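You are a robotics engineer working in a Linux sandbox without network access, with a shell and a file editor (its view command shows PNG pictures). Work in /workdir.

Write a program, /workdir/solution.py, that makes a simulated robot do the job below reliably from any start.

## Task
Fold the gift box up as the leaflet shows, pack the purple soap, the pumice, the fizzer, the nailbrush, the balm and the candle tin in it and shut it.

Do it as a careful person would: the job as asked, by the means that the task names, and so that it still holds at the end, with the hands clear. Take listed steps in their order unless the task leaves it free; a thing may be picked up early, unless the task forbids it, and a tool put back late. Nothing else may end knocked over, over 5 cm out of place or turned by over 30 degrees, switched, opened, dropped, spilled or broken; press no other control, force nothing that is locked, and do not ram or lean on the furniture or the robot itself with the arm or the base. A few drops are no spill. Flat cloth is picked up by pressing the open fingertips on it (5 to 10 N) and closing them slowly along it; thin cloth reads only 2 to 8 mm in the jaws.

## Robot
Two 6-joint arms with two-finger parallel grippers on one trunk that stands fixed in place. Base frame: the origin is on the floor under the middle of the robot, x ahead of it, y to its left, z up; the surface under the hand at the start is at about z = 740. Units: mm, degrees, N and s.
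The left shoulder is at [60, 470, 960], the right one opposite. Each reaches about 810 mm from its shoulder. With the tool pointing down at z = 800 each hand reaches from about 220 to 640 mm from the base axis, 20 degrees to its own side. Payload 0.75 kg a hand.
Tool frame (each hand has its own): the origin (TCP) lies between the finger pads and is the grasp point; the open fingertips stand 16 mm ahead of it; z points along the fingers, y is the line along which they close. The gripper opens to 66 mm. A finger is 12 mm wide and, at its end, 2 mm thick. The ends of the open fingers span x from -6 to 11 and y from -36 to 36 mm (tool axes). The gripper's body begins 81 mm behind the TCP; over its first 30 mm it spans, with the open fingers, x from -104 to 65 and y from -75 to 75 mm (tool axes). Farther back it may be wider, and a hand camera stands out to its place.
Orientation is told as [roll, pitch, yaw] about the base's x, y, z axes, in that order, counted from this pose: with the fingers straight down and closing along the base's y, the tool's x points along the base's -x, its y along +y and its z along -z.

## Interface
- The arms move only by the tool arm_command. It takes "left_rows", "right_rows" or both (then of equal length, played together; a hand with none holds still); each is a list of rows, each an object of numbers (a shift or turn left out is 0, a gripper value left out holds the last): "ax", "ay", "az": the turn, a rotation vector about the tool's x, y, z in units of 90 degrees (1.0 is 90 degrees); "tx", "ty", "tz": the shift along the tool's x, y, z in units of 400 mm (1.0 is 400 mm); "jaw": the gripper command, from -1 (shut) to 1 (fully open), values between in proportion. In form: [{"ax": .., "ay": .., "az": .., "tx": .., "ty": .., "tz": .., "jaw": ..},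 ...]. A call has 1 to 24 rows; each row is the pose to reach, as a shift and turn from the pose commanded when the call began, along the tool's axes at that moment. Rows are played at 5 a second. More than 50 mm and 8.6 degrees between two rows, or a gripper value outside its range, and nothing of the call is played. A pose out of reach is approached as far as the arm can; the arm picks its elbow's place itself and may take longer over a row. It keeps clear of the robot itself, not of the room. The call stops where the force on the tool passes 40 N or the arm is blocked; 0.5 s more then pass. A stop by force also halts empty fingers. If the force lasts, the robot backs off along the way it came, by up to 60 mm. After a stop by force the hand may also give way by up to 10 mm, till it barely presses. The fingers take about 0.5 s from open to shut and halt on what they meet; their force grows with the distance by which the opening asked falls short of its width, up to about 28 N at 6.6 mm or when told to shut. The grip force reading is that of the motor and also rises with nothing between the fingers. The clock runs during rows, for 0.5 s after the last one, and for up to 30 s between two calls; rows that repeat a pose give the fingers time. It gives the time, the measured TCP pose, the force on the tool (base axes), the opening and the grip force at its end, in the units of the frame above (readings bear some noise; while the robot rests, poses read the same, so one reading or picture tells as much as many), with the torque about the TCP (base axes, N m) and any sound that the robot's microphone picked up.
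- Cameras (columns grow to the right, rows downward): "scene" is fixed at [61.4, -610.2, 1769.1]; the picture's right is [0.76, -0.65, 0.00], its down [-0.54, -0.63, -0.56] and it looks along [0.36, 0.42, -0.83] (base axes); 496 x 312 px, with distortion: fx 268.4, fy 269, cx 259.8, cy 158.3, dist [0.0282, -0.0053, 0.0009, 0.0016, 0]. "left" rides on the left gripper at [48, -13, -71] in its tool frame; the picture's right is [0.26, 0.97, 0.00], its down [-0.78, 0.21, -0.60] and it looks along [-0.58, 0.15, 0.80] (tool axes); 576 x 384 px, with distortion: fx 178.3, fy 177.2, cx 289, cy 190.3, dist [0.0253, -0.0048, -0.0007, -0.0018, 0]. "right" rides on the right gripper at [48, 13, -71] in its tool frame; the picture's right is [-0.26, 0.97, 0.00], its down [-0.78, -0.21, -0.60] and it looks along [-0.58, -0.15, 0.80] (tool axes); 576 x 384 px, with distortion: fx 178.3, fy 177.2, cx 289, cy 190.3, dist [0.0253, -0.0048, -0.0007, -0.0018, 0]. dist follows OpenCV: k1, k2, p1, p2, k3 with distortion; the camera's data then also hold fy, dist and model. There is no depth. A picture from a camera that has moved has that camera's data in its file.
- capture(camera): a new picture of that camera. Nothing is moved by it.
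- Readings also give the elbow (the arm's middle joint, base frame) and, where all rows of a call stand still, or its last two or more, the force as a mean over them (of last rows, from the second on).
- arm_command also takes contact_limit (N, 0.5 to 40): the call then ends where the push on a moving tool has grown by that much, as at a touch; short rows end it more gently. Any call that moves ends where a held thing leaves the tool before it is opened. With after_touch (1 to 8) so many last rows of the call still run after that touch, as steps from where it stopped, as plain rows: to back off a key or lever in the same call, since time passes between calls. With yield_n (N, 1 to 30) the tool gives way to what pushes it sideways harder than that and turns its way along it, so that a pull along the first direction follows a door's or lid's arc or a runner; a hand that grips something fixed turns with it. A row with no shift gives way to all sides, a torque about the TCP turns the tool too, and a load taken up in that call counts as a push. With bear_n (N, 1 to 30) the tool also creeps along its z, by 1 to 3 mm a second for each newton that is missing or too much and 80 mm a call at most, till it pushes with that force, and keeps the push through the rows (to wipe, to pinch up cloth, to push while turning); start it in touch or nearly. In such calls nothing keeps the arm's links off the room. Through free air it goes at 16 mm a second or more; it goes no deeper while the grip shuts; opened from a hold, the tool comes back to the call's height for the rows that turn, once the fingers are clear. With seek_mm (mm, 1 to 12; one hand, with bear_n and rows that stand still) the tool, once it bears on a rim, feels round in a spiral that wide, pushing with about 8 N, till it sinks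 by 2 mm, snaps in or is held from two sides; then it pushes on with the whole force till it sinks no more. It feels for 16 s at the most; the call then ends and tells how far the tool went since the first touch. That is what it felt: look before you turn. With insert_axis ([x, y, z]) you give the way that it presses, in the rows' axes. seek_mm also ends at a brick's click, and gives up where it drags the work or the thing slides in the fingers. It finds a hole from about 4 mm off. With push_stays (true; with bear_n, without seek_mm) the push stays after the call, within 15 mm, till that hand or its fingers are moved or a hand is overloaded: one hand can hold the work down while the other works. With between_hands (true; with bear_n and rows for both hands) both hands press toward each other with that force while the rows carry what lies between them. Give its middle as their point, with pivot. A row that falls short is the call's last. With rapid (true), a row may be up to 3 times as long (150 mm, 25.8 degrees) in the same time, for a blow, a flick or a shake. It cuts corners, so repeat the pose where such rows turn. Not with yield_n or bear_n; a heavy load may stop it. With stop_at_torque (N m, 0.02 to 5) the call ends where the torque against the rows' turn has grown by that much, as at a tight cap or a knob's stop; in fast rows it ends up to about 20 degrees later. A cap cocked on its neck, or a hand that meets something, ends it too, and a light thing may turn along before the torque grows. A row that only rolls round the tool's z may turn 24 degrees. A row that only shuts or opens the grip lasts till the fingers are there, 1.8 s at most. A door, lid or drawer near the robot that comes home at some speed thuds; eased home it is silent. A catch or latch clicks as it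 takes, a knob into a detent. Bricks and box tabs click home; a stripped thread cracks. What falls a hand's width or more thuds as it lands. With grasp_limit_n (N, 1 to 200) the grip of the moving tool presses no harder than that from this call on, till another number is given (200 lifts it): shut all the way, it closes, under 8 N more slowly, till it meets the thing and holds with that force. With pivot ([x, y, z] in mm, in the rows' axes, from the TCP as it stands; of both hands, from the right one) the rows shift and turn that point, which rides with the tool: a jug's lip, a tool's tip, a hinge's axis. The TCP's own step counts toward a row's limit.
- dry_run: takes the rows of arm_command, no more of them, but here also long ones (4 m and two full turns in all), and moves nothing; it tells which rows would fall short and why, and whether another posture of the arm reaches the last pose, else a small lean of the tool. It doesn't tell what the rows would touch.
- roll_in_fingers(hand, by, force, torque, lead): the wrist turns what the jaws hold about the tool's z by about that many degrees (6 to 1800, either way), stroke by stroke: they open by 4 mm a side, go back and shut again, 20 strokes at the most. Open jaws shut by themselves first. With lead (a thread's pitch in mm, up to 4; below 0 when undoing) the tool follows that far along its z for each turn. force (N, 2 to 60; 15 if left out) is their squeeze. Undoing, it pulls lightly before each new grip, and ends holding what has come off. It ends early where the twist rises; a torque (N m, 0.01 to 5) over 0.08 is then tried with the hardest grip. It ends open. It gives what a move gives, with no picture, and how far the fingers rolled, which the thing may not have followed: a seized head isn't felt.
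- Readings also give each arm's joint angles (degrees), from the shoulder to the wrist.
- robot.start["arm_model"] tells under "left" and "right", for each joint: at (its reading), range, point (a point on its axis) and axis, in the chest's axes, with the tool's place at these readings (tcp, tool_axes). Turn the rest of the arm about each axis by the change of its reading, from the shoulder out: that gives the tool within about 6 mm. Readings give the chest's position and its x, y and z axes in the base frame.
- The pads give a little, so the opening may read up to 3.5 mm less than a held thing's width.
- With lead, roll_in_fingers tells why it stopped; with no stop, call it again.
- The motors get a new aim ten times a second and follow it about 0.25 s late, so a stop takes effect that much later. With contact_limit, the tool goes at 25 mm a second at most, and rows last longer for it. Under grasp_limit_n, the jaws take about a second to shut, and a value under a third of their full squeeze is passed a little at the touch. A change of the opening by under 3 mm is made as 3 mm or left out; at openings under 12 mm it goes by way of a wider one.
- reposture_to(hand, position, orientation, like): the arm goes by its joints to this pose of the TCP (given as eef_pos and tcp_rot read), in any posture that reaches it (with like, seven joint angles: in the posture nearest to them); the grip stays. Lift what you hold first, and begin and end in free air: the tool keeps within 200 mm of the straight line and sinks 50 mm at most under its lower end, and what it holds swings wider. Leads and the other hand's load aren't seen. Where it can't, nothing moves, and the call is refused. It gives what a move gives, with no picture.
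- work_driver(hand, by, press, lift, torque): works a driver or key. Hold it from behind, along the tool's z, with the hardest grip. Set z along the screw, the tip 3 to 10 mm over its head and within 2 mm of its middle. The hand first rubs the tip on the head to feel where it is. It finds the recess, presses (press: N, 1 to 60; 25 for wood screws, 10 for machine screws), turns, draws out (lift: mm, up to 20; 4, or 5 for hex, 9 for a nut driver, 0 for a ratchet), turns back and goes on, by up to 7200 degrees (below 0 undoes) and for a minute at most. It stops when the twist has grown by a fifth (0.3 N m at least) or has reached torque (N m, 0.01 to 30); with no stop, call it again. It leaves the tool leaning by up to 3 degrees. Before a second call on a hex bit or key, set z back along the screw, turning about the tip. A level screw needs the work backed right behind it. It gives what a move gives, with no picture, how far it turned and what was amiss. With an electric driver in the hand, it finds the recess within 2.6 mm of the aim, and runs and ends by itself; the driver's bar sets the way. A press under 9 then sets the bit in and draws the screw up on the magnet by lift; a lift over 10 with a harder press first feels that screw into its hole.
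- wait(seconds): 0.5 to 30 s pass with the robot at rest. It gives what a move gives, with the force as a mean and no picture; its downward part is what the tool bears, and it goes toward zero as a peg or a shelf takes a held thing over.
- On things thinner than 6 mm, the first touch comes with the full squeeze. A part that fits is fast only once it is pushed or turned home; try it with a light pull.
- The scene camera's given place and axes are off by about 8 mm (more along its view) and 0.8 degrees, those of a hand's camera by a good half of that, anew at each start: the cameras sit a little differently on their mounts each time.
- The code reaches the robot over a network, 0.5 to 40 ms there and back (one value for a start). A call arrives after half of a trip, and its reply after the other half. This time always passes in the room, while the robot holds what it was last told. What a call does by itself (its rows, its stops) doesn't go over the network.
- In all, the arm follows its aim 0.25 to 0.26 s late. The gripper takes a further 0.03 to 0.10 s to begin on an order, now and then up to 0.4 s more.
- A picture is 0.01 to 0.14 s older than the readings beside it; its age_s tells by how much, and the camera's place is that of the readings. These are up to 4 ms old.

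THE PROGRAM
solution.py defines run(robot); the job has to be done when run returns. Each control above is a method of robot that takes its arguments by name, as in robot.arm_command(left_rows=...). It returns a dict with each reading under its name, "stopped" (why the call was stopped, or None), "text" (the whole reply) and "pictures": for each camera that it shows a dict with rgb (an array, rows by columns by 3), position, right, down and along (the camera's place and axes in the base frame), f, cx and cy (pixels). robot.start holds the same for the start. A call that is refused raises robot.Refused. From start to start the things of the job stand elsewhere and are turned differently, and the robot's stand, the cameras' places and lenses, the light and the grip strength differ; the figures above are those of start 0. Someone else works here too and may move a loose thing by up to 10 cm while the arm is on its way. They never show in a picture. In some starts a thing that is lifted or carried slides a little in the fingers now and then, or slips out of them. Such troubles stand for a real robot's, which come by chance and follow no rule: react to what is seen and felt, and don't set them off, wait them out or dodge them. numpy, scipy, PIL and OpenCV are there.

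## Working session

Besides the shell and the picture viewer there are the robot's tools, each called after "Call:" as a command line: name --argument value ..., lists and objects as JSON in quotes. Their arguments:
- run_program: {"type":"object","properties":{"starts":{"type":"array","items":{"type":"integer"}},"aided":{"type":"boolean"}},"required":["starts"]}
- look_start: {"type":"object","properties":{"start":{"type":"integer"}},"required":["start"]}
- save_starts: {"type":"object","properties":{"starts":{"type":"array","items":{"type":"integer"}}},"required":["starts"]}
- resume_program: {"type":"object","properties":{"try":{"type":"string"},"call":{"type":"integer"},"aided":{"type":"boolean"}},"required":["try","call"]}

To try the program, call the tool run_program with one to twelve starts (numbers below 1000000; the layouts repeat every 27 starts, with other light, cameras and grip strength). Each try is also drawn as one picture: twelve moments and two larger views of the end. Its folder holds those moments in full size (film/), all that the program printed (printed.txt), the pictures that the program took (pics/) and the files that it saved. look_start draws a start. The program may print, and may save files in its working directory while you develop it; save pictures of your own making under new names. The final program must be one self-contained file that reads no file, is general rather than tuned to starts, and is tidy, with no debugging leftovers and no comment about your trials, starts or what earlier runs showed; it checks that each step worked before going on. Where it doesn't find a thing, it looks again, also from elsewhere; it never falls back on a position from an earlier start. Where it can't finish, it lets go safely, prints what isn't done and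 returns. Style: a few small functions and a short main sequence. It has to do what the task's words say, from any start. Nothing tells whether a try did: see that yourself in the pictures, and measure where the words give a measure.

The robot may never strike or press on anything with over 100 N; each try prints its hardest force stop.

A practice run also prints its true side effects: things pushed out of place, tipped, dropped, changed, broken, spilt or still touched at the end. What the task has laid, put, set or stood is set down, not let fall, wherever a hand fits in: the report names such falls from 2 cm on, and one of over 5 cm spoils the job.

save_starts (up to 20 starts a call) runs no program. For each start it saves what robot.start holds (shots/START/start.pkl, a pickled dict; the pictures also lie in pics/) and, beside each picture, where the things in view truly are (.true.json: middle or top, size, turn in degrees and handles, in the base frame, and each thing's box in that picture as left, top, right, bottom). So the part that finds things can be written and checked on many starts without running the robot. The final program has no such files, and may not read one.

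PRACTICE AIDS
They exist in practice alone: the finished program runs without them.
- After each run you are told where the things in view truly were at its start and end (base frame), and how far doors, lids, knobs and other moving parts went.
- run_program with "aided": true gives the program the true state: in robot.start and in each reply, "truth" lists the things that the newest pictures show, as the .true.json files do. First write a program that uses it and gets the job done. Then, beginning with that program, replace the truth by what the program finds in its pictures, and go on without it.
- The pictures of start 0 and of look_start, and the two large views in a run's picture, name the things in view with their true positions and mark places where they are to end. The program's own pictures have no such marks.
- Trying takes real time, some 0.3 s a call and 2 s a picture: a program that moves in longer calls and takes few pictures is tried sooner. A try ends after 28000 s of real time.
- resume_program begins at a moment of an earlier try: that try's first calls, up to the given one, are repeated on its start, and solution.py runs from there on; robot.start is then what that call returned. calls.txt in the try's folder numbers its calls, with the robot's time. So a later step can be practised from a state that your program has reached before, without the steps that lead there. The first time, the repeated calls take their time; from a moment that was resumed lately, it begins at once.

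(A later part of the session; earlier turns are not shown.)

Call:
resume_program --try "076_start293" --call 187 --aided true

```text
start 293: the program ran to its end; ended at 274 s after 10 calls; force stops 0; side effects: none; picture: runs/079_start293/film.png
truly, at the start (base frame, mm): gift box middle [393.0, -47.0, 741.0], turned 14.0 degrees; purple soap middle [537.0, 235.0, 750.0], turned -164.0 degrees; gift box inside top [392.0, -46.0, 743.0], turned 14.0 degrees; pumice middle [439.0, 488.0, 750.0], turned -139.0 degrees; fizzer middle [634.0, -313.0, 749.0], turned 151.0 degrees; nailbrush middle [547.0, -304.0, 751.0], turned 4.0 degrees; balm middle [486.0, 337.0, 749.0], turned -56.0 degrees; candle tin middle [662.0, -427.0, 749.0], turned -30.0 degrees; gift box lid middle [338.0, 176.0, 741.0], turned to 0.0 degrees (shut 90.0, open 0.0); gift box back wall middle [365.0, 67.0, 741.0], turned to -0.0 degrees (shut 90.0, open 0.0); gift box left lid wing middle [238.0, 155.0, 741.0], turned to 0.0 degrees (shut 90.0, open 0.0); gift box left back ear middle [256.0, 40.0, 741.0], turned to 0.0 degrees (shut 90.0, open 0.0); gift box right lid wing middle [436.0, 203.0, 741.0], turned to 0.0 degrees (shut 90.0, open 0.0); gift box right back ear middle [474.0, 93.0, 741.0], turned to 0.0 degrees (shut 90.0, open 0.0); gift box lid flap middle [313.0, 280.0, 741.0], turned to 0.0 degrees (shut 90.0, open 0.0); gift box left side middle [284.0, -74.0, 741.0], turned to 0.0 degrees (shut 90.0, open 0.0)
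truly, at the end (base frame, mm): gift box middle [394.0, -60.0, 742.0], turned -1.0 degrees; purple soap middle [583.0, 499.0, 750.0], turned -136.0 degrees; gift box inside top [394.0, -58.0, 743.0], turned -1.0 degrees; pumice middle [439.0, 488.0, 750.0], turned -139.0 degrees; fizzer middle [489.0, -488.0, 749.0], turned 133.0 degrees; balm middle [295.0, 495.0, 749.0], turned -34.0 degrees; candle tin middle [633.0, -492.0, 749.0], turned -36.0 degrees; gift box right side middle [505.0, -61.0, 748.0], turned to 13.7 degrees (shut 90.0, open 0.0); gift box right front ear middle [504.0, -178.0, 748.0], turned to 1.2 degrees (shut 90.0, open 0.0); gift box right back ear middle [506.0, 56.0, 748.0], turned to 0.2 degrees (shut 90.0, open 0.0); gift box front wall middle [393.0, -177.0, 741.0], turned to -0.0 degrees (shut 90.0, open 0.0); gift box inner wall middle [392.0, -234.0, 742.0], turned to 0.4 degrees (shut 90.0, open 0.0); gift box back wall middle [395.0, 57.0, 741.0], turned to 0.0 degrees (shut 90.0, open 0.0); gift box left side middle [289.0, -59.0, 760.0], turned to 45.0 degrees (shut 90.0, open 0.0); leaflet middle [747.0, 15.0, 873.0], turned -97.0 degrees; gift box left front ear middle [288.0, -176.0, 759.0], turned to -0.3 degrees (shut 90.0, open 0.0)
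truly, parts that move: gift box lid turns from 90 (shut) to 0 (open) degrees: 0 at the start, 0 to 0 on the way, 0 at the end; gift box back wall turns from 90 (shut) to 0 (open) degrees: -0 at the start, -2.7 to 0.3 on the way, 0 at the end; gift box left lid wing turns from 90 (shut) to 0 (open) degrees: 0 at the start, 0 to 0 on the way, 0 at the end; gift box left back ear turns from 90 (shut) to 0 (open) degrees: 0 at the start, 0 to 0 on the way, 0 at the end; gift box right lid wing turns from 90 (shut) to 0 (open) degrees: 0 at the start, 0 to 0.8 on the way, 0.8 at the end; gift box right back ear turns from 90 (shut) to 0 (open) degrees: 0 at the start, 0 to 0.2 on the way, 0.2 at the end; gift box lid flap turns from 90 (shut) to 0 (open) degrees: 0 at the start, 0 to 0 on the way, 0 at the end; gift box left side turns from 90 (shut) to 0 (open) degrees: 0 at the start, 0 to 46 on the way, 45 at the end
DONE t=274 cpu=0
```

```bash
cd /workdir; grep -v "^ \+File\|^   *[a-z~^]" runs/079_start293/log.txt | cut -c1-200
```

```text
   1  267 lean0 47 1 [480.2 -94.1 786.4]
   2  267 start #2 (409,-61,772) 0.00 tilt 14 s+ 14 w 65.6 tip [477.3 -94.2 783.2]
   4  268 low #3 (408,-60,754) 1 tilt 5 s+ 14 w 65.6 tip [478.5 -92.7 750.1]
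   6  271 half #4 (399,-61,759) 0.00 tilt 7 s+ 14 w 65.6 tip [476.6 -91.3 747.9]
   8  272 upright #5 (394,-60,742) -1 tilt 0 s+ 14 w 65.6 tip [477.1 -90.6 748.4]
  10  274 up #6 (394,-60,742) -1 tilt 0 s+ 14 w 65.6 tip [477.3 -91.2 801. ]
```

```bash
cd /workdir && wc -l src/*.py && cat src/f_fold.py
```

```text
   84 src/a_geometry.py
  411 src/b_arm.py
   72 src/c_box.py
  377 src/d_sight.py
  106 src/e_look.py
  457 src/f_fold.py
  154 src/g_pack.py
  134 src/h_main.py
 1795 total

# ---------------------------------------------------------------- folding

TILTS, FLIPS = (-24, -12, 0, 12, 24), (1, -1)


def on_arc(radius, angle, behind=CARD / 2):
    """In a crease's frame, a point just behind a panel that stands at this angle."""
    return ry(-angle) @ [radius, 0, -behind]


def across(box, name, point, along, lean, tilt, flip, tip, skew=0):
    """The pose of a hand set across a crease, with a fingertip at a point of the crease's frame."""
    crease = box.crease(name)
    return tool_at(tf(crease, np.add(point, [0, along, 0])), straddling(heading(-crease[:3, 0]) + skew, lean, tilt, flip), tip)


def pinching(box, name, radius, along, tilt, flip, lead=0):
    """The pose of a hand that holds a panel by its faces; untilted, the fingers point at the crease."""
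    F = box.crease(name) @ pose(ry(-box.angle[name]))
    R = F[:3, :3] @ ry(-lead) @ np.array([[0, 0, -1], [-1, 0, 0], [0, 1, 0]]) @ ry(tilt) @ rz(90 - 90 * flip)
    return tool_at(tf(F, (radius, along, 0)), R)


def behind(box, T, back=45, up=0):
    """A pose shifted toward the lid's end of the box, and up."""
    return pose(p=box.place[:3, :3] @ (0, back, up)) @ T


def awkward(way):
    return (way[0] / 20) ** 2 + 0.4 * abs(way[1])


def alongs(name):
    """Where along its crease a panel may be taken."""
    return (-60, -30, 0, 30, 60) if name.startswith("side") else (0,)


def hover(job, side, T, jaw):
    """Bring one hand over its work, with the other out of the way, and look."""
    job.rig.travel(jaw={side: jaw}, **{side: raised(T, 110)})
    job.rig.follow(side, [raised(T, 50)], 25)
    job.check(side)


def lever(job, *names):
    """Prise a flat panel, the handiest of these, off the table: one finger stands in its crease, the other lifts its edge."""
    rig, box, trim = job.rig, job.box, 0

    def grip(name, lean, way):
        return across(box, name, (-6, 0, 0), way[0], lean + trim, *way[1:], fingertip(-way[2], reach_of(name) + 6))

    side, (name, way) = choose(rig, lambda side: [
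        ([grip(name, -3, way), grip(name, 48, way), rig.arms[side].pressing(grip(name, 48, way), down(19))], awkward(way), OPEN, -35, (name, way))
        for name in names for way in itertools.product(alongs(name), TILTS, FLIPS)])
    arm, width = rig.arms[side], reach_of(name)
    tip = fingertip(-way[2], width + 6)
    job.expect([name], [20])
    hover(job, side, grip(name, 0, way), OPEN)
    for _ in range(5):
        level = rig.land(side, grip(name, -3.5, way), tip, 19, min(OPEN, width + 14))
        outward, before, lean = box.crease(name)[:3, 0], arm.now(), 0
        rig.follow(side, [(raised(grip(name, a, way), level), down(19)) for a in np.linspace(-3, -1, 5)], 12, tip, width - 14, 13)
        while lean < 48 and arm.width > width - 8 and arm.squeeze > 4:
            rig.follow(side, [(raised(grip(name, a, way), level), down(19) - 5 * outward) for a in lean + np.linspace(0, 12, 8)], 12, tip)
            lean += 12
        drift = (tf(arm.now(), fingertip()) - tf(before, fingertip())) @ outward
        note("lever", name, side, way, "level %.1f lean %d w %.1f drift %.1f trim %.1f" % (level, lean, arm.width, drift, trim))
        bent = lean > 36 or (lean > 24 and arm.squeeze > 4)
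        rig.follow(side, [raised(grip(name, lean, way), level + 4)], 12, tip)
        rig.follow(side, [raised(grip(name, lean + 2, way), level + h) for h in (10, 16, 24, 32, 40, 48, 55, 55, 55, 55)], 12, tip, OPEN, 200)
        rig.follow(side, [raised(grip(name, 0, way), 60)])
        if bent:
            return job.know({name: 19})
        trim += 1.5 * np.sign(drift) * (lean <= 12)
        job.check(side)


def fold_ways(box, name, places):
    """Ways to take a prised-up panel: where along it, the hand's tilt, which finger is behind, how deep."""
    depth = np.clip(reach_of(name) * np.sin(np.radians(box.angle[name])), 0, 22)
    return list(itertools.product(places, TILTS, FLIPS, [depth]))


def gripping(box, name, angle, way):
    """The upright hand that shuts on a panel at this angle, with the outer finger behind its edge."""
    width, (along, tilt, flip, depth) = reach_of(name), way
    gap = min(depth / np.tan(np.radians(angle)), width * np.cos(np.radians(angle)))
    return across(box, name, on_arc(width, angle, 0) - [0, 0, depth], along, 0, tilt, flip, fingertip(flip, gap + CARD))


def gape(box, name):
    return OPEN if box.angle[name] < 65 else 34


def astride(box, name, way):
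    """The upright, open hand with a panel between its fingers."""
    point = on_arc(reach_of(name), box.angle[name], 0) + [12, 0, -way[3]]
    return across(box, name, point, way[0], 0, *way[1:3], fingertip(way[2], gape(box, name)))


def leaning(box, name, lean, way, front=0):
    """The hand that holds a panel by its faces and leans it over, with the front wall raised so far."""
    point = on_arc(reach_of(name) - way[3], 90 + lean - np.clip(lean, 0, 6) - front, 0)
    return across(box.altered({"front": front}) if front else box, name, point, way[0], lean, *way[1:3], fingertip())


def must_pinch(arm, name):
    if arm.width < 0.8:
        raise Trouble("the %s is not between the fingers" % name)


def stand_up(job, side, name, way):
    """Shut the fingers on a prised-up panel while rising, so that it stands up between them."""
    rig, box = job.rig, job.box
    angle, tip, level = box.angle[name], fingertip(-way[2], OPEN), 0
    if angle < 25:
        level = rig.land(side, astride(box, name, way), tip, 0)
    else:
        rig.follow(side, [astride(box, name, way)])
    angles = np.degrees(np.arctan2(1, np.linspace(1 / np.tan(np.radians(angle)), 0, int(abs(90 - angle) / 8) + 3)))
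    path = [raised(gripping(box, name, a, way), level + lift) for a, lift in zip(angles, np.linspace(1, 10, len(angles)))]
    rig.follow(side, path[:1] * 2 + path, tip=tip, jaw=[0], limit=22)
    rig.follow(side, path[-1:] * 2 + [raised(path[-1], -6)], limit=200)
    note("stand", name, side, way, "level %.1f w %.1f" % (level, rig.arms[side].width))
    must_pinch(rig.arms[side], name)
    return level


def fold(job, name):
    """Take a prised-up panel by its faces and lean it over, so that it springs back to nearly upright."""
    rig, box = job.rig, job.box
    side, way = choose(rig, lambda side: [([astride(box, name, way), leaning(box, name, 52, way)], awkward(way), OPEN, -20, way)
                                          for way in fold_ways(box, name, alongs(name))])
    job.expect([name], [48], [77])
    hover(job, side, astride(box, name, way), gape(box, name))
    level = stand_up(job, side, name, way)
    rig.follow(side, [raised(leaning(box, name, a, way), level + 4 - a / 13) for a in np.linspace(0, 52, 6)])
    rig.wait(2)
    rig.follow(side, [raised(leaning(box, name, a, way), level) for a in np.linspace(52, -5, 6)])
    rig.follow(side, [leaning(box, name, -5, way)] * 3 + [raised(leaning(box, name, -5, way), 55)], 25, jaw=[30])


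def ironing(box, name, angle, way):
    """The shut, leaning hand that rests on a panel's edge with the back of a finger."""
    return across(box, name, on_arc(reach_of(name), angle), way[0], 48, *way[1:3], np.array([3.4, -8 * way[2], 2]))


def iron(job, name, end, press):
    """Press a standing panel far over by its edge: the push is nearly straight down, so the box stays put."""
    rig, box, start = job.rig, job.box, job.box.angle[name]
    side, way = choose(rig, lambda side: [([ironing(box, name, a, way) for a in (start, end)], awkward(way), 0, -10, way)
                                          for way in itertools.product(alongs(name), TILTS, FLIPS)])
    ears = [ear for ear in PANELS if PANELS[ear][0] == name]
    job.expect([name] + ears, [88, -15, -15], [90, -33, -33], [112, -40, -40])
    rig.travel(jaw={side: 0}, **{side: raised(ironing(box, name, start, way), 60)})
    inward, tip = -box.crease(name)[:3, 0], np.array([3.4, -8 * way[2], 2])
    rig.follow(side, [raised(ironing(box, name, start, way), 6), (ironing(box, name, start, way), down(5) + inward)] + [
        (ironing(box, name, a, way), down(np.interp(a, [105, 135], [17, press])) + inward * np.interp(a, [100, 130], [5, 0]))
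        for a in np.linspace(start, end, 14)], 12, tip)
    rig.wait(3)
    note("ironed", name, side, way, tf(inv(box.crease(name)) @ rig.arms[side].now(), tip))
    rig.follow(side, [ironing(box, name, a, way) for a in np.linspace(end, 90, 5)] + [raised(ironing(box, name, 90, way), 30)])


def carry(job, target):
    """Move the box along the table by a side wall, toward a place."""
    rig, box = job.rig, job.box

    def grips(name, way, share):
        return [leaning(box.altered(place=between(box.place, target, f)), name, 0, way) for f in np.linspace(0, share, 5)]

    side, (name, way, share) = choose(rig, lambda side: [
        ([astride(box, name, way)] + grips(name, way, share)[::2], awkward(way) + 90 * (1 - share), 40, 50, (name, way, share))
        for name in ("side+", "side-") if box.angle[name] > 9 for way in fold_ways(box, name, alongs(name)) for share in (1, 0.5)])
    job.expect([name], [max(48, box.angle[name])])
    hover(job, side, astride(box, name, way), gape(box, name))
    level = stand_up(job, side, name, way)
    path = [raised(T, level) for T in grips(name, way, share)]
    rig.follow(side, [raised(T, 2) for T in path] + path[-1:])
    box.place = between(box.place, target, share)
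    rig.follow(side, path[-1:] * 3, jaw=[gape(box, name)])
    rig.follow(side, [raised(path[-1], 50)], 25)


def slide(job, target):
    """Press the open fingertips on the middle of the flat blank and draw it along the table, toward a place."""
    rig, box = job.rig, job.box

    def stances(turn, tilt, share):
        places = [between(box.place, target, f) for f in np.linspace(0, share, 5)]
        return [tool_at(tf(place, (0, 55, CARD)), straddling(heading(place[:3, 0]) + turn, 0, tilt)) for place in places]

    side, (path, share) = choose(rig, lambda side: [
        (stances(*way), 0.4 * abs(way[1]) + 90 * (1 - way[2]), OPEN, 40, (stances(*way), way[2]))
        for way in itertools.product(range(0, 360, 30), TILTS, (1, 0.5))])
    hover(job, side, path[0], OPEN)
    level = rig.land(side, path[0], fingertip(), 12)
    peek(job, side, "pressed")
    rig.follow(side, [(raised(T, level), down(12)) for T in path], 8)
    peek(job, side, "slid")
    box.place = between(box.place, target, share)
    let_go(job, side)


def take_places(job, options, spots, jaw, floor, press):
    """One hand comes to press the card down at one of the spots, the other over the start of its work."""
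    rig, box = job.rig, job.box

    def holds(hand):
        return [([tool_at(box.point(*spot, CARD), R)], cost, 0, floor, (spot, R))
                for spot in spots for R, cost in natural_turns(hand, box.point(*spot, 0))]

    side, (start, way), (spot, R) = choose_pair(rig, options, holds)
    holder, hold = OTHER[side], tool_at(box.point(*spot, CARD / 2), R)
    lift = TABLE + 120 - min(tf(T, fingertip())[2] for T in (start, hold))
    rig.travel(jaw={side: jaw, holder: 0}, **{side: raised(start, lift), holder: raised(hold, lift)})
    job.check(holder)
    rig.move(**{side: rig.arms[side].line([raised(start, 50)], 25), holder: rig.arms[holder].line([raised(hold, 50)], 25)})
    rig.land(holder, tool_at(box.point(*spot, CARD / 2), R), fingertip(), press)
    job.check(side)
    return side, way


def let_go(job, holder):
    job.rig.follow(holder, [job.rig.arms[holder].goal()])
    job.rig.rise()


def fold_ear(job, name):
    """Pinch an ear from above and twist it round while the other hand keeps the blank from turning."""
    rig, box, end = job.rig, job.box, 152
    wall, up = PANELS[name][0], np.sign(box.crease(name)[2, 1])

    def grip(angle, flip, stand=87):
        return pinching(box.altered({name: max(angle, -12), wall: stand}), name, 44, 6 * up, 90 * up, flip, 3 * (angle > 20))

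    def options(hand):
        paths = {flip: [grip(a, flip) for a in np.linspace(box.angle[name], end, 6)] for flip in FLIPS}
        return [(poses, 0, 10, 60, (poses[0], flip)) for flip, poses in paths.items()]

    job.expect([name], [-60], [-30], [0], [40])
    side, flip = take_places(job, options, [(0, -117 if name.startswith("back") else 120)], 60, 60, 12)
    start = box.angle[name]
    rig.follow(side, [grip(start, flip, box.angle[wall])])
    rig.follow(side, [grip(start, flip, box.angle[wall])], jaw=0)
    must_pinch(rig.arms[side], name)
    rig.follow(side, [grip(a, flip) for a in np.linspace(start, end, 12)])
    rig.wait(4)
    note("ear", name, side, flip, start, "w %.1f" % rig.arms[side].width)
    must_pinch(rig.arms[side], name)
    job.know({name: 89})
    rig.follow(side, [grip(a, flip) for a in np.linspace(end, 88, 6)])
    rig.follow(side, [grip(88, flip)], jaw=24)
    let_go(job, OTHER[side])


def scooping(box, angle, way):
    """The open hand, leaning outward, whose outer finger is behind the front wall."""
    lean = np.interp(angle, [15, 60], [-52, -60])
    return across(box, "front", on_arc(45, angle, 2), way[0], lean, *way[1:3], fingertip(way[2], OPEN))


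def tucking(box, total, way):
    """The pose and the opening with one finger behind the front wall and one on the inner wall, rolled so far."""
    front, rim, radius, height = (np.interp(total, [140, 180, 230, 270], values) for values in (
        [83, 80, 83, 90], [0, 6, 25, 80], [32, 33, 33, 33], [37, 34, 26, 20]))
    inner = on_arc(51, front, 0) + on_arc(6.9, front + rim, 0) + on_arc(radius, total, 2)
    outer = on_arc(height, front, 2)
    width = np.linalg.norm(inner - outer) - 1
    return across(box, "front", outer, way[0], -heading((inner - outer)[::2] * [-1, 1]), *way[1:3], fingertip(way[2], width)), width


def rim_pressing(box, way, shift=0):
    """The shut hand that stands on the rim near one end, leaning off that end, with its tips' edges across the rim."""
    end, tilt, swing, flip = way
    return tool_at(box.point(64 * end, -85 + shift, 56), rz(box.yaw() + swing) @ ry(tilt * end) @ DOWN @ rz(90 * flip))


def lift_front(job, side, way):
    """Bend the inner wall and lift the front wall by it, till that stays up far enough for a finger to get behind."""
    rig, box = job.rig, job.box
    level = stand_up(job, side, "inner", way)
    rig.follow(side, [(raised(leaning(box, "inner", a, way), level), down(4)) for a in np.linspace(0, 34, 4)])
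    rig.wait(3)
    rig.follow(side, [raised(leaning(box, "inner", 34 - a / 9, way, a), level) for a in np.linspace(0, 62, 8)], 6)
    rig.wait(2)
    peek(job, side, "lifted")
    rig.follow(side, [raised(leaning(box, "inner", 5, way, 30), level)])
    rig.follow(side, [raised(leaning(box, "inner", 5, way, 30), level)] * 3, jaw=[OPEN])
    peek(job, side, "let go")
    return level


def tuck_front(job, side, way, start, level):
    """Push the front wall upright with one finger, roll the inner wall down with the other, and squeeze the two."""
    rig, box = job.rig, job.box
    crease = box.crease("front")[:3, :3]
    rig.follow(side, [(raised(scooping(box, a, way), level), crease @ on_arc(0, a, -4.5 * (a > 20))) for a in np.linspace(start, 88, 12)], 8)
    peek(job, side, "scooped")
    if (tf(rig.arms[side].now(), fingertip()) - tf(rig.arms[side].goal(), fingertip())) @ crease[:, 0] > 4.5:
        raise Trouble("the front wall does not come upright")
    rig.follow(side, [(raised(tucking(box, 140, way)[0], level), crease @ [-3, 0, -2])] * 4, jaw=[OPEN, tucking(box, 140, way)[1]])
    for totals in np.split(np.linspace(144, 270, 20), 5):
        poses, widths = zip(*[tucking(box, t, way) for t in totals])
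        force = crease @ [-np.interp(totals[-1], [190, 270], [2, 6]), 0, -3]
        rig.follow(side, [(raised(T, level), force) for T in poses], 5, jaw=[rig.arms[side].jaw, *widths])
        peek(job, side, "tuck %.0f" % totals[-1])
        if rig.arms[side].width > widths[-1] + 9:
            raise Trouble("the inner wall does not roll down")
    rig.follow(side, [(raised(poses[-1], level), force)] * 6, jaw=[0])
    peek(job, side, "squeezed")


def lock_front(job, side, way):
    """While one hand eases its squeeze of the double wall, the other presses the rim flat, so that the tabs click in."""
    rig, box, presser = job.rig, job.box, OTHER[side]
    stay, hold = (rig.arms[side].goal(), down(6)), rig.arms[presser].goal()
    box.angle.update(front=90, rim=60, inner=120)
    rig.follow(side, [stay] * 2)
    rig.follow(presser, [hold, raised(hold, 25), behind(box, hold, 70, 100)], 25)
    rig.move(**{presser: rig.arms[presser].swing([rig.arms[presser].solve(behind(box, rim_pressing(box, way), 170, 60))])})
    for back in (90, 0):
        rig.follow(presser, [behind(box, rim_pressing(box, way), back, 25)], 25)
        job.belief.loosen(6, {})
        job.belief.fit(Picture(rig, presser))
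    for shift in (0, 5, -5):
        T = rim_pressing(box, way, shift)
        rig.follow(presser, [raised(T, 12), raised(T, 5), (T, down(6)), (T, down(22)), (T, down(22))])
        peek(job, presser, "on rim")
        for limit in (14, 8, 4):
            rig.follow(side, [stay] * 4, limit=limit)
        rig.follow(side, [stay] * 4, jaw=[13])
        peek(job, presser, "eased")
        if rig.clicks >= 2:
            job.know({"front": 89, "rim": 88, "inner": 92})
            break
        rig.follow(side, [stay] * 4, jaw=[0], limit=200)
        rig.follow(presser, [raised(T, 12)])
    rig.follow(side, [stay[0]] * 4, jaw=[30 if rig.clicks >= 2 else OPEN])
    rig.follow(presser, [raised(T, 20), behind(box, T, 90, 40)], 20)


def roll_front(job):
    """Raise the front wall, unless it stands already, roll the inner wall down over the ears and lock it."""
    rig, box = job.rig, job.box
    flat, start = box.angle["front"] < 18, max(12, box.angle["front"] - 18)

    def poses(way):
        first = ([astride(box, "inner", way), leaning(box, "inner", 34, way), leaning(box, "inner", 27, way, 62)] if flat
                 else [scooping(box, start, way) @ pose(p=(0, 0, -45))])
        return first + [scooping(box, 25, way), tucking(box, 268, way)[0]]

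    options = [(poses(way), 0.2 * abs(way[1]), 30, 10, (poses(way)[0], way)) for way in fold_ways(box, "inner", (-28, 28))]
    presses = [(rim_pressing(box, way), way) for way in itertools.product(FLIPS, (30, 38), range(-40, 41, 20), FLIPS)]
    side, (first, way), press = choose_pair(
        rig, lambda hand: [(path[-1:], cost - room, 10, 10, result) for room, cost, path, _, result in ranked(rig, hand, options)],
        lambda hand: [([behind(box, T, 170, 60), T, rig.arms[hand].pressing(T, down(22))], 0.2 * abs(way[2]), 0, 0, way)
                      for T, way in presses])
    note("roll", side, way, press)
    job.expect(["front", "rim", "inner"], [0, 0, 50], [26, 3, 62], [50, 2, 65], [50, 30, 75], [89, 48, 112])
    take_places(job, lambda hand: [o for o in options if hand == side and o[4][1] == way], [(0, 35), (0, 55)], OPEN, 50, 20)
    if not flat:
        rig.follow(side, [first], 25)
    tuck_front(job, side, way, start, lift_front(job, side, way) if flat else 0)
    lock_front(job, side, press)


def shutting(box, total, way):
    """The shut hand behind the lid, when back wall and lid together are folded so far."""
    swing, roll = way
    back = min(total, 90)
    along, under, lean = (np.interp(total, [17, 50, 90, 180], values) for values in (
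        [302, 293, 282, 272], [16, 6, 3, 2], [60, 62, 48, 22]))
    point = tf(box.altered({"back": back, "lid": total - back}).panel("lid"), (0, along, -under))
    return tool_at(point, rz(box.yaw() - 90 + swing) @ ry(-lean) @ DOWN @ rz(roll))


def shutting_ways(box, totals):
    return [([shutting(box, a, way) for a in totals], 0.2 * abs(way[0]), 0, 8, way)
            for way in itertools.product((-30, 0, 30), range(0, 360, 90))]


def raise_back(job):
    """Lift the lid by one of its wings, then push it upright from behind, which folds the back wall up."""
    rig, box = job.rig, job.box

    def grip(angle, way):
        name, tilt, flip = way
        back = np.sign(box.crease(name)[:3, 1] @ box.place[:3, 1])
        return pinching(box.altered({"back": angle, "lid": 0}), name, 24, -28 * back, tilt * back, flip)

    start = box.angle["back"]
    job.expect(["back"], [17], [40])
    side, way = take_places(job, lambda hand: [
        ([grip(a, way) for a in (start, 30, 60)], 0, 30, 10, (grip(start, way), way))
        for way in itertools.product(("wing+", "wing-"), (20, 32, 44), FLIPS)], [(0, -10), (-30, -10), (30, -10)], 30, 62, 16)
    arm = rig.arms[side]
    rig.follow(side, [grip(start, way)])
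    rig.follow(side, [grip(start, way)], jaw=0)
    must_pinch(arm, way[0])
    rig.follow(side, [grip(a, way) for a in np.linspace(start, 60, 8)], 15)
    rig.wait(2)
    rig.follow(side, [grip(a, way) for a in np.linspace(60, 32, 4)], 15)
    rig.follow(side, [grip(32, way)] * 2 + [grip(32, way) @ pose(p=(0, 0, -110))], 25, jaw=[30])
    job.belief.loosen(3, {"back": 8, "lid": 1})
    job.belief.fit(Picture(rig, side), [{"back": a} for a in (0, 17, 30)])
    start = box.angle["back"]
    if start < 10:
        raise Trouble("the lid did not stay up")
    _, way = choose(rig, lambda hand: shutting_ways(box, (start, 60, 94)) if hand == side else [])
    rig.move(jaw={side: 0}, **{side: arm.swing([arm.solve(behind(box, shutting(box, start, way), 45, 130))])})
    rig.follow(side, [behind(box, shutting(box, start, way))], 30)
    rig.follow(side, [shutting(box, a, way) for a in np.linspace(start, 94, 8)], 15)
    rig.wait(3)
    rig.follow(side, [shutting(box, a, way) for a in np.linspace(94, 38, 5)] + [behind(box, shutting(box, 38, way))], 20)
    let_go(job, OTHER[side])


def fronting(box, way, y, z):
    """The shut hand that points at the box from in front of it."""
    return across(box, "front", (-91.5 - y, 0, z - CARD / 2), way[0], -55, *way[1:3], fingertip())


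def shut_lid(job):
    """One hand pushes the lid over from behind; the other steadies the box, then bends the flap in behind the front wall."""
    rig, box = job.rig, job.box
    start = box.angle["back"] + box.angle["lid"]
    side, way, guide = choose_pair(
        rig, lambda hand: shutting_ways(box, (start, 90, 135, 168)),
        lambda hand: [([fronting(box, way, -84, 55), fronting(box, way, -72, 64)], awkward(way), 0, 15, way)
                      for way in itertools.product([0], TILTS, FLIPS)])
    helper, arm = OTHER[side], rig.arms[side]
    job.expect(["lid", "back"], [10, 50], [45, 55], [72, 85], [90, 90])
    rig.travel(jaw={side: 0, helper: 0}, **{side: behind(box, shutting(box, start, way)), helper: fronting(box, guide, -150, 120)})
    job.check(helper)
    rig.follow(helper, [fronting(box, guide, -84, 80), fronting(box, guide, -84, 63), (fronting(box, guide, -84, 55), down(12))])
    rig.follow(side, [shutting(box, a, way) for a in np.linspace(start, 140, 10)], 18)
    peek(job, helper, "140")
    rig.follow(helper, [fronting(box, guide, -84, 58), fronting(box, guide, -108, 80)])
    rig.follow(side, [shutting(box, a, way) for a in (150, 161)])
    peek(job, helper, "161")
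    rig.follow(helper, [fronting(box, guide, -66, 82)], 6)
    peek(job, helper, "flap in")
    rig.move(**{side: arm.line([shutting(box, 173, way)], 4), helper: rig.arms[helper].line([fronting(box, guide, -66, 65)], 2)})
    peek(job, helper, "173")
    note("lid short by %.1f" % arm.lag())
    rig.follow(helper, [fronting(box, guide, -125, 75)])
    if arm.lag() < 8:
        rig.follow(side, [shutting(box, 177, way)], 4)
    if arm.lag() < 8:
        rig.follow(side, [(shutting(box, 180, way), down(10))], 4)
        rig.wait(2)
        peek(job, helper, "pressed")
        note("lid short by %.1f" % arm.lag())
    rig.follow(side, [shutting(box, a, way) for a in (172, 160, 140)], 12)
    rig.follow(helper, [fronting(box, guide, -170, 120)], 25)
```

```bash
cd /workdir && cat src/e_look.py src/h_main.py
```

```text
# ---------------------------------------------------------------- looking

# A view: the spot looked at (its y toward the hand's own side), the hand's tilt, swing and roll, and its distance.
WIDE_VIEWS = [((400, 250), 0, 0, 55, 230), ((260, 400), 0, 0, 0, 230), ((450, 420), 0, 0, -5, 230),
              ((620, 300), 25, 0, 10, 245), ((350, 520), 0, 0, 120, 230), ((620, 200), 25, 0, 165, 230)]
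LOW_VIEWS = [((300, 130), 0, 0, -35, 150), ((400, 70), 25, -20, 60, 230), ((420, 170), 25, 50, 10, 170), ((400, 170), 10, 0, 130, 170)]


def viewing(side, spot, tilt, swing, roll, distance):
    s = -SIGN[side]
    point = np.array([spot[0], spot[1] * s, TABLE])
    R = rz(heading(point - shoulder(side)) + swing * s) @ ry(-tilt) @ DOWN @ rz(roll * s)
    return pose(R, point - distance * R[:, 2])


class Job:
    """The robot, and all that it knows of the box and the things."""

    def __init__(self, robot):
        self.rig, self.box = Rig(robot), Box(on_table(0, 0, 0))
        self.belief = Belief(self.rig, self.box)
        self.items, self.halves, self.creases, self.guesses, self.wary = {}, {}, [], [{}], True

    def pictures(self, views):
        """Take both hands from view to view, for as long as pictures are wanted."""
        for view in views:
            self.rig.travel(jaw=dict.fromkeys(SIGN, OPEN), **{side: viewing(side, *view) for side in SIGN})
            self.rig.wait(0.5)
            for side in SIGN:
                yield Picture(self.rig, side)

    def look_about(self, views):
        """Pictures from where the hands have worked, then from these views and, if the box is low, from above it."""
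        low = LOW_VIEWS if self.rig.ceiling < 130 else []
        yield from [Picture(self.rig, side) for side, arm in self.rig.arms.items() if abs(arm.aim[:3] - PARKED).max() > 1]
        yield from self.pictures(low[:1] + views + low[1:])

    def survey(self):
        """Learn how the cameras sit from the hands' own fingers; then find the box, the leaflet and the things."""
        for picture in self.pictures(WIDE_VIEWS[2:0:-1]):
            self.belief.fit(picture, fingers=True)
        pictures = list(self.pictures(WIDE_VIEWS[1:] + WIDE_VIEWS[:1] + LOW_VIEWS))
        if not self.locate_box(pictures[::-1]):
            raise Trouble("the box is not to be seen")
        card = tf(self.box.place, solid(-75, 75, -180, 340, CARD, CARD))
        for arm in self.rig.arms.values():
            plans = [picture.plan(picture.rgb, card) for picture in pictures if picture.arm is arm]
            arm.card_hue = np.median(np.concatenate([hue_of(rgb[clear > 0.9]) for rgb, clear in plans]), 0)
        self.rig.table = Table(pictures, self.box)
        for name in ITEMS:
            self.spot(name, pictures)

    def locate_box(self, pictures):
        self.box.place = find_box(pictures, self.box)
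        self.belief.loosen(25, {})
        return sum(self.belief.fit(picture, self.guesses) for picture in pictures) > 1

    def expect(self, creases, *outcomes):
        """Note which creases the next moves work on, and how they may come out besides as they are."""
        self.creases, self.guesses = creases, [{}] + [dict(zip(creases, angles)) for angles in outcomes]

    def know(self, angles):
        """Note creases whose angles are known from what the fingers felt."""
        self.box.angle.update(angles)
        self.expect([])

    def check(self, side):
        """Look once more from close by; a box that is not where it was calls for a new plan."""
        self.belief.loosen(4, dict.fromkeys(self.creases[:1], 2))
        self.belief.fit(Picture(self.rig, side))
        if self.belief.baffled and self.wary:
            self.wary = False
            raise Trouble("the box does not lie as it did")

    def review(self):
        """Look at the box after work on it until all is sure: from where the hands are, then from elsewhere."""
        self.rig.rise()
        self.belief.loosen(14, {**{name: 2 for name in NAMES if abs(self.box.angle[name]) > 5}, **dict.fromkeys(self.creases, 9)})
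        pictures, seen = [], False
        for picture in self.look_about(WIDE_VIEWS[:2]):
            pictures.append(picture)
            seen |= self.belief.fit(picture, self.guesses)
            if seen and self.belief.is_sure(self.creases[:1]):
                break
        if not (seen or self.locate_box(pictures[::-1])):
            raise Trouble("the box is not to be seen")
        self.rig.ceiling = max(110, max(corners[:, 2].max() for corners in self.box.corners()) - TABLE + 40)
        self.expect([])

    def spot(self, name, pictures, least=0.55):
        """Note where a thing shows best, looking no further once it shows clearly; tells whether it shows."""
        others, best = [place[:2, 3] for other, place in self.items.items() if other != name], least
        for picture in pictures:
            score, place = find_item(picture, name, self.rig.table)
            note("spot", name, score, place)
            if score > best and all(np.linalg.norm(place[:2, 3] - other) > 20 for other in others):
                best, self.items[name] = score, place
            if best > 0.76:
                break
        return best > least

    def seek(self, name):
        self.rig.rise()
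        if not self.spot(name, self.look_about(WIDE_VIEWS[1:] + WIDE_VIEWS[:1])):
            raise Trouble("the %s is not to be seen" % name)

# ---------------------------------------------------------------- the job

# Where the hands have room for each kind of work, for a blank whose lid lies to the left.
HOMES = {"sides": (395, -70, 0), "back ears": (365, 25, 0), "front ears": (365, -25, 0), "front": (398, -45, 0),
         "lid": (410, -10, -3), "packing": (402, 0, -3)}


def home(box, key):
    x, y, yaw = HOMES[key]
    return on_table(x, y, yaw) if box.place[0, 0] > 0 else on_table(x, -y, 180 - yaw)


def attempt(job, act):
    """Try a step; gives the trouble that ended it, if any, with the hands freed."""
    try:
        act()
    except Trouble as trouble:
        note("no room" if isinstance(trouble, NoRoom) else "TROUBLE", trouble)
        if not isinstance(trouble, NoRoom):
            print("Mishap:", trouble)
        job.rig.free()
        return trouble


def make_room(job, place):
    move = carry if max(job.box.angle["side+"], job.box.angle["side-"]) > 9 else slide
    attempt(job, lambda: move(job, home(job.box, place)))
    job.review()


def work_on_box(job, what, place, done, act):
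    """Do a step until it shows as done; where the hands lack room, the box is moved."""
    job.wary = True
    for _ in range(7):
        if done():
            return
        mark(job, what)
        trouble = attempt(job, act)
        job.review()
        if isinstance(trouble, NoRoom):
            make_room(job, place)
    if not done():
        raise Trouble("could not " + what)


def work_on_item(job, what, name, done, act):
    """Move a thing until it shows where it belongs; after a mishap it is looked for anew."""
    job.wary = True
    for _ in range(7):
        if name not in job.items:
            job.seek(name)
        if done():
            return
        mark(job, what + " " + name)
        trouble = attempt(job, lambda: act(job, name))
        if isinstance(trouble, NoRoom) and act is pack:
            make_room(job, "packing")
        elif trouble:
            del job.items[name]
    raise Trouble("could not %s the %s" % (what, name))


def bend(job, name, place, goal, press=0):
    """Prise a panel up, fold it and iron its crease, as far as it takes to make it stay at the goal."""
    angle = job.box.angle

    def act():
        if angle[name] < 9:
            lever(job, name)
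        elif angle[name] < 65:
            fold(job, name)
        else:
            iron(job, name, 158, press)

    work_on_box(job, "fold up the " + name, place, lambda: angle[name] >= goal, act)


def clear_table(job):
    for name in sorted(ITEMS, key=lambda name: -job.items[name][0, 3] if name in job.items else 0):
        work_on_item(job, "put aside", name, lambda: is_handy(job, job.items[name][:3, 3]), park)


def fold_sides(job):
    box = job.box
    work_on_box(job, "prise up a side", "sides", lambda: max(box.angle["side+"], box.angle["side-"]) > 9,
                lambda: lever(job, "side+", "side-"))
    work_on_box(job, "straighten the blank", "sides",
                lambda: max(box.angle["side+"], box.angle["side-"]) > 65 or (abs(untwist(inv(box.place) @ home(box, "sides"))) < [30, 40, 1, 1, 1, 8]).all(),
                lambda: carry(job, home(box, "sides")))
    for name in ("side+", "side-"):
        bend(job, name, "sides", 9)
    for name in ("side+", "side-"):
        bend(job, name, "sides", 82, 11)


def fold_front(job):
    angle = job.box.angle
    bend(job, "inner", "front", 9)
    for end in ("back", "front"):
        for name in (end + " ear+", end + " ear-"):
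            work_on_box(job, "fold in the " + name, end + " ears", lambda: angle[name] > 75, lambda: fold_ear(job, name))
    work_on_box(job, "roll the front wall", "front", lambda: job.rig.clicks >= 2, lambda: roll_front(job))


def fold_lid(job):
    bend(job, "flap", "lid", 65)
    for name in ("wing+", "wing-"):
        bend(job, name, "lid", 9)
    for name in ("wing+", "wing-"):
        bend(job, name, "lid", 86, 5)
    work_on_box(job, "raise the back wall", "lid", lambda: job.box.angle["back"] > 24, lambda: raise_back(job))


def pack_things(job):
    for name in SLOTS:
        work_on_item(job, "pack", name, lambda: is_packed(job, name), pack)


def shut_box(job):
    angle = job.box.angle
    work_on_box(job, "shut the lid", "packing", lambda: angle["back"] + angle["lid"] > 175, lambda: shut_lid(job))


STEPS = [Job.survey, clear_table, fold_sides, fold_front, fold_lid, pack_things, shut_box]


def run(robot):
    job = Job(robot)
    for k, step in enumerate(STEPS):
        if all(attempt(job, lambda: step(job)) for _ in range(2)):
            print("Not done:", ", ".join(left.__name__.replace("_", " ") for left in STEPS[k:]))
            break
    attempt(job, job.rig.travel)
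```

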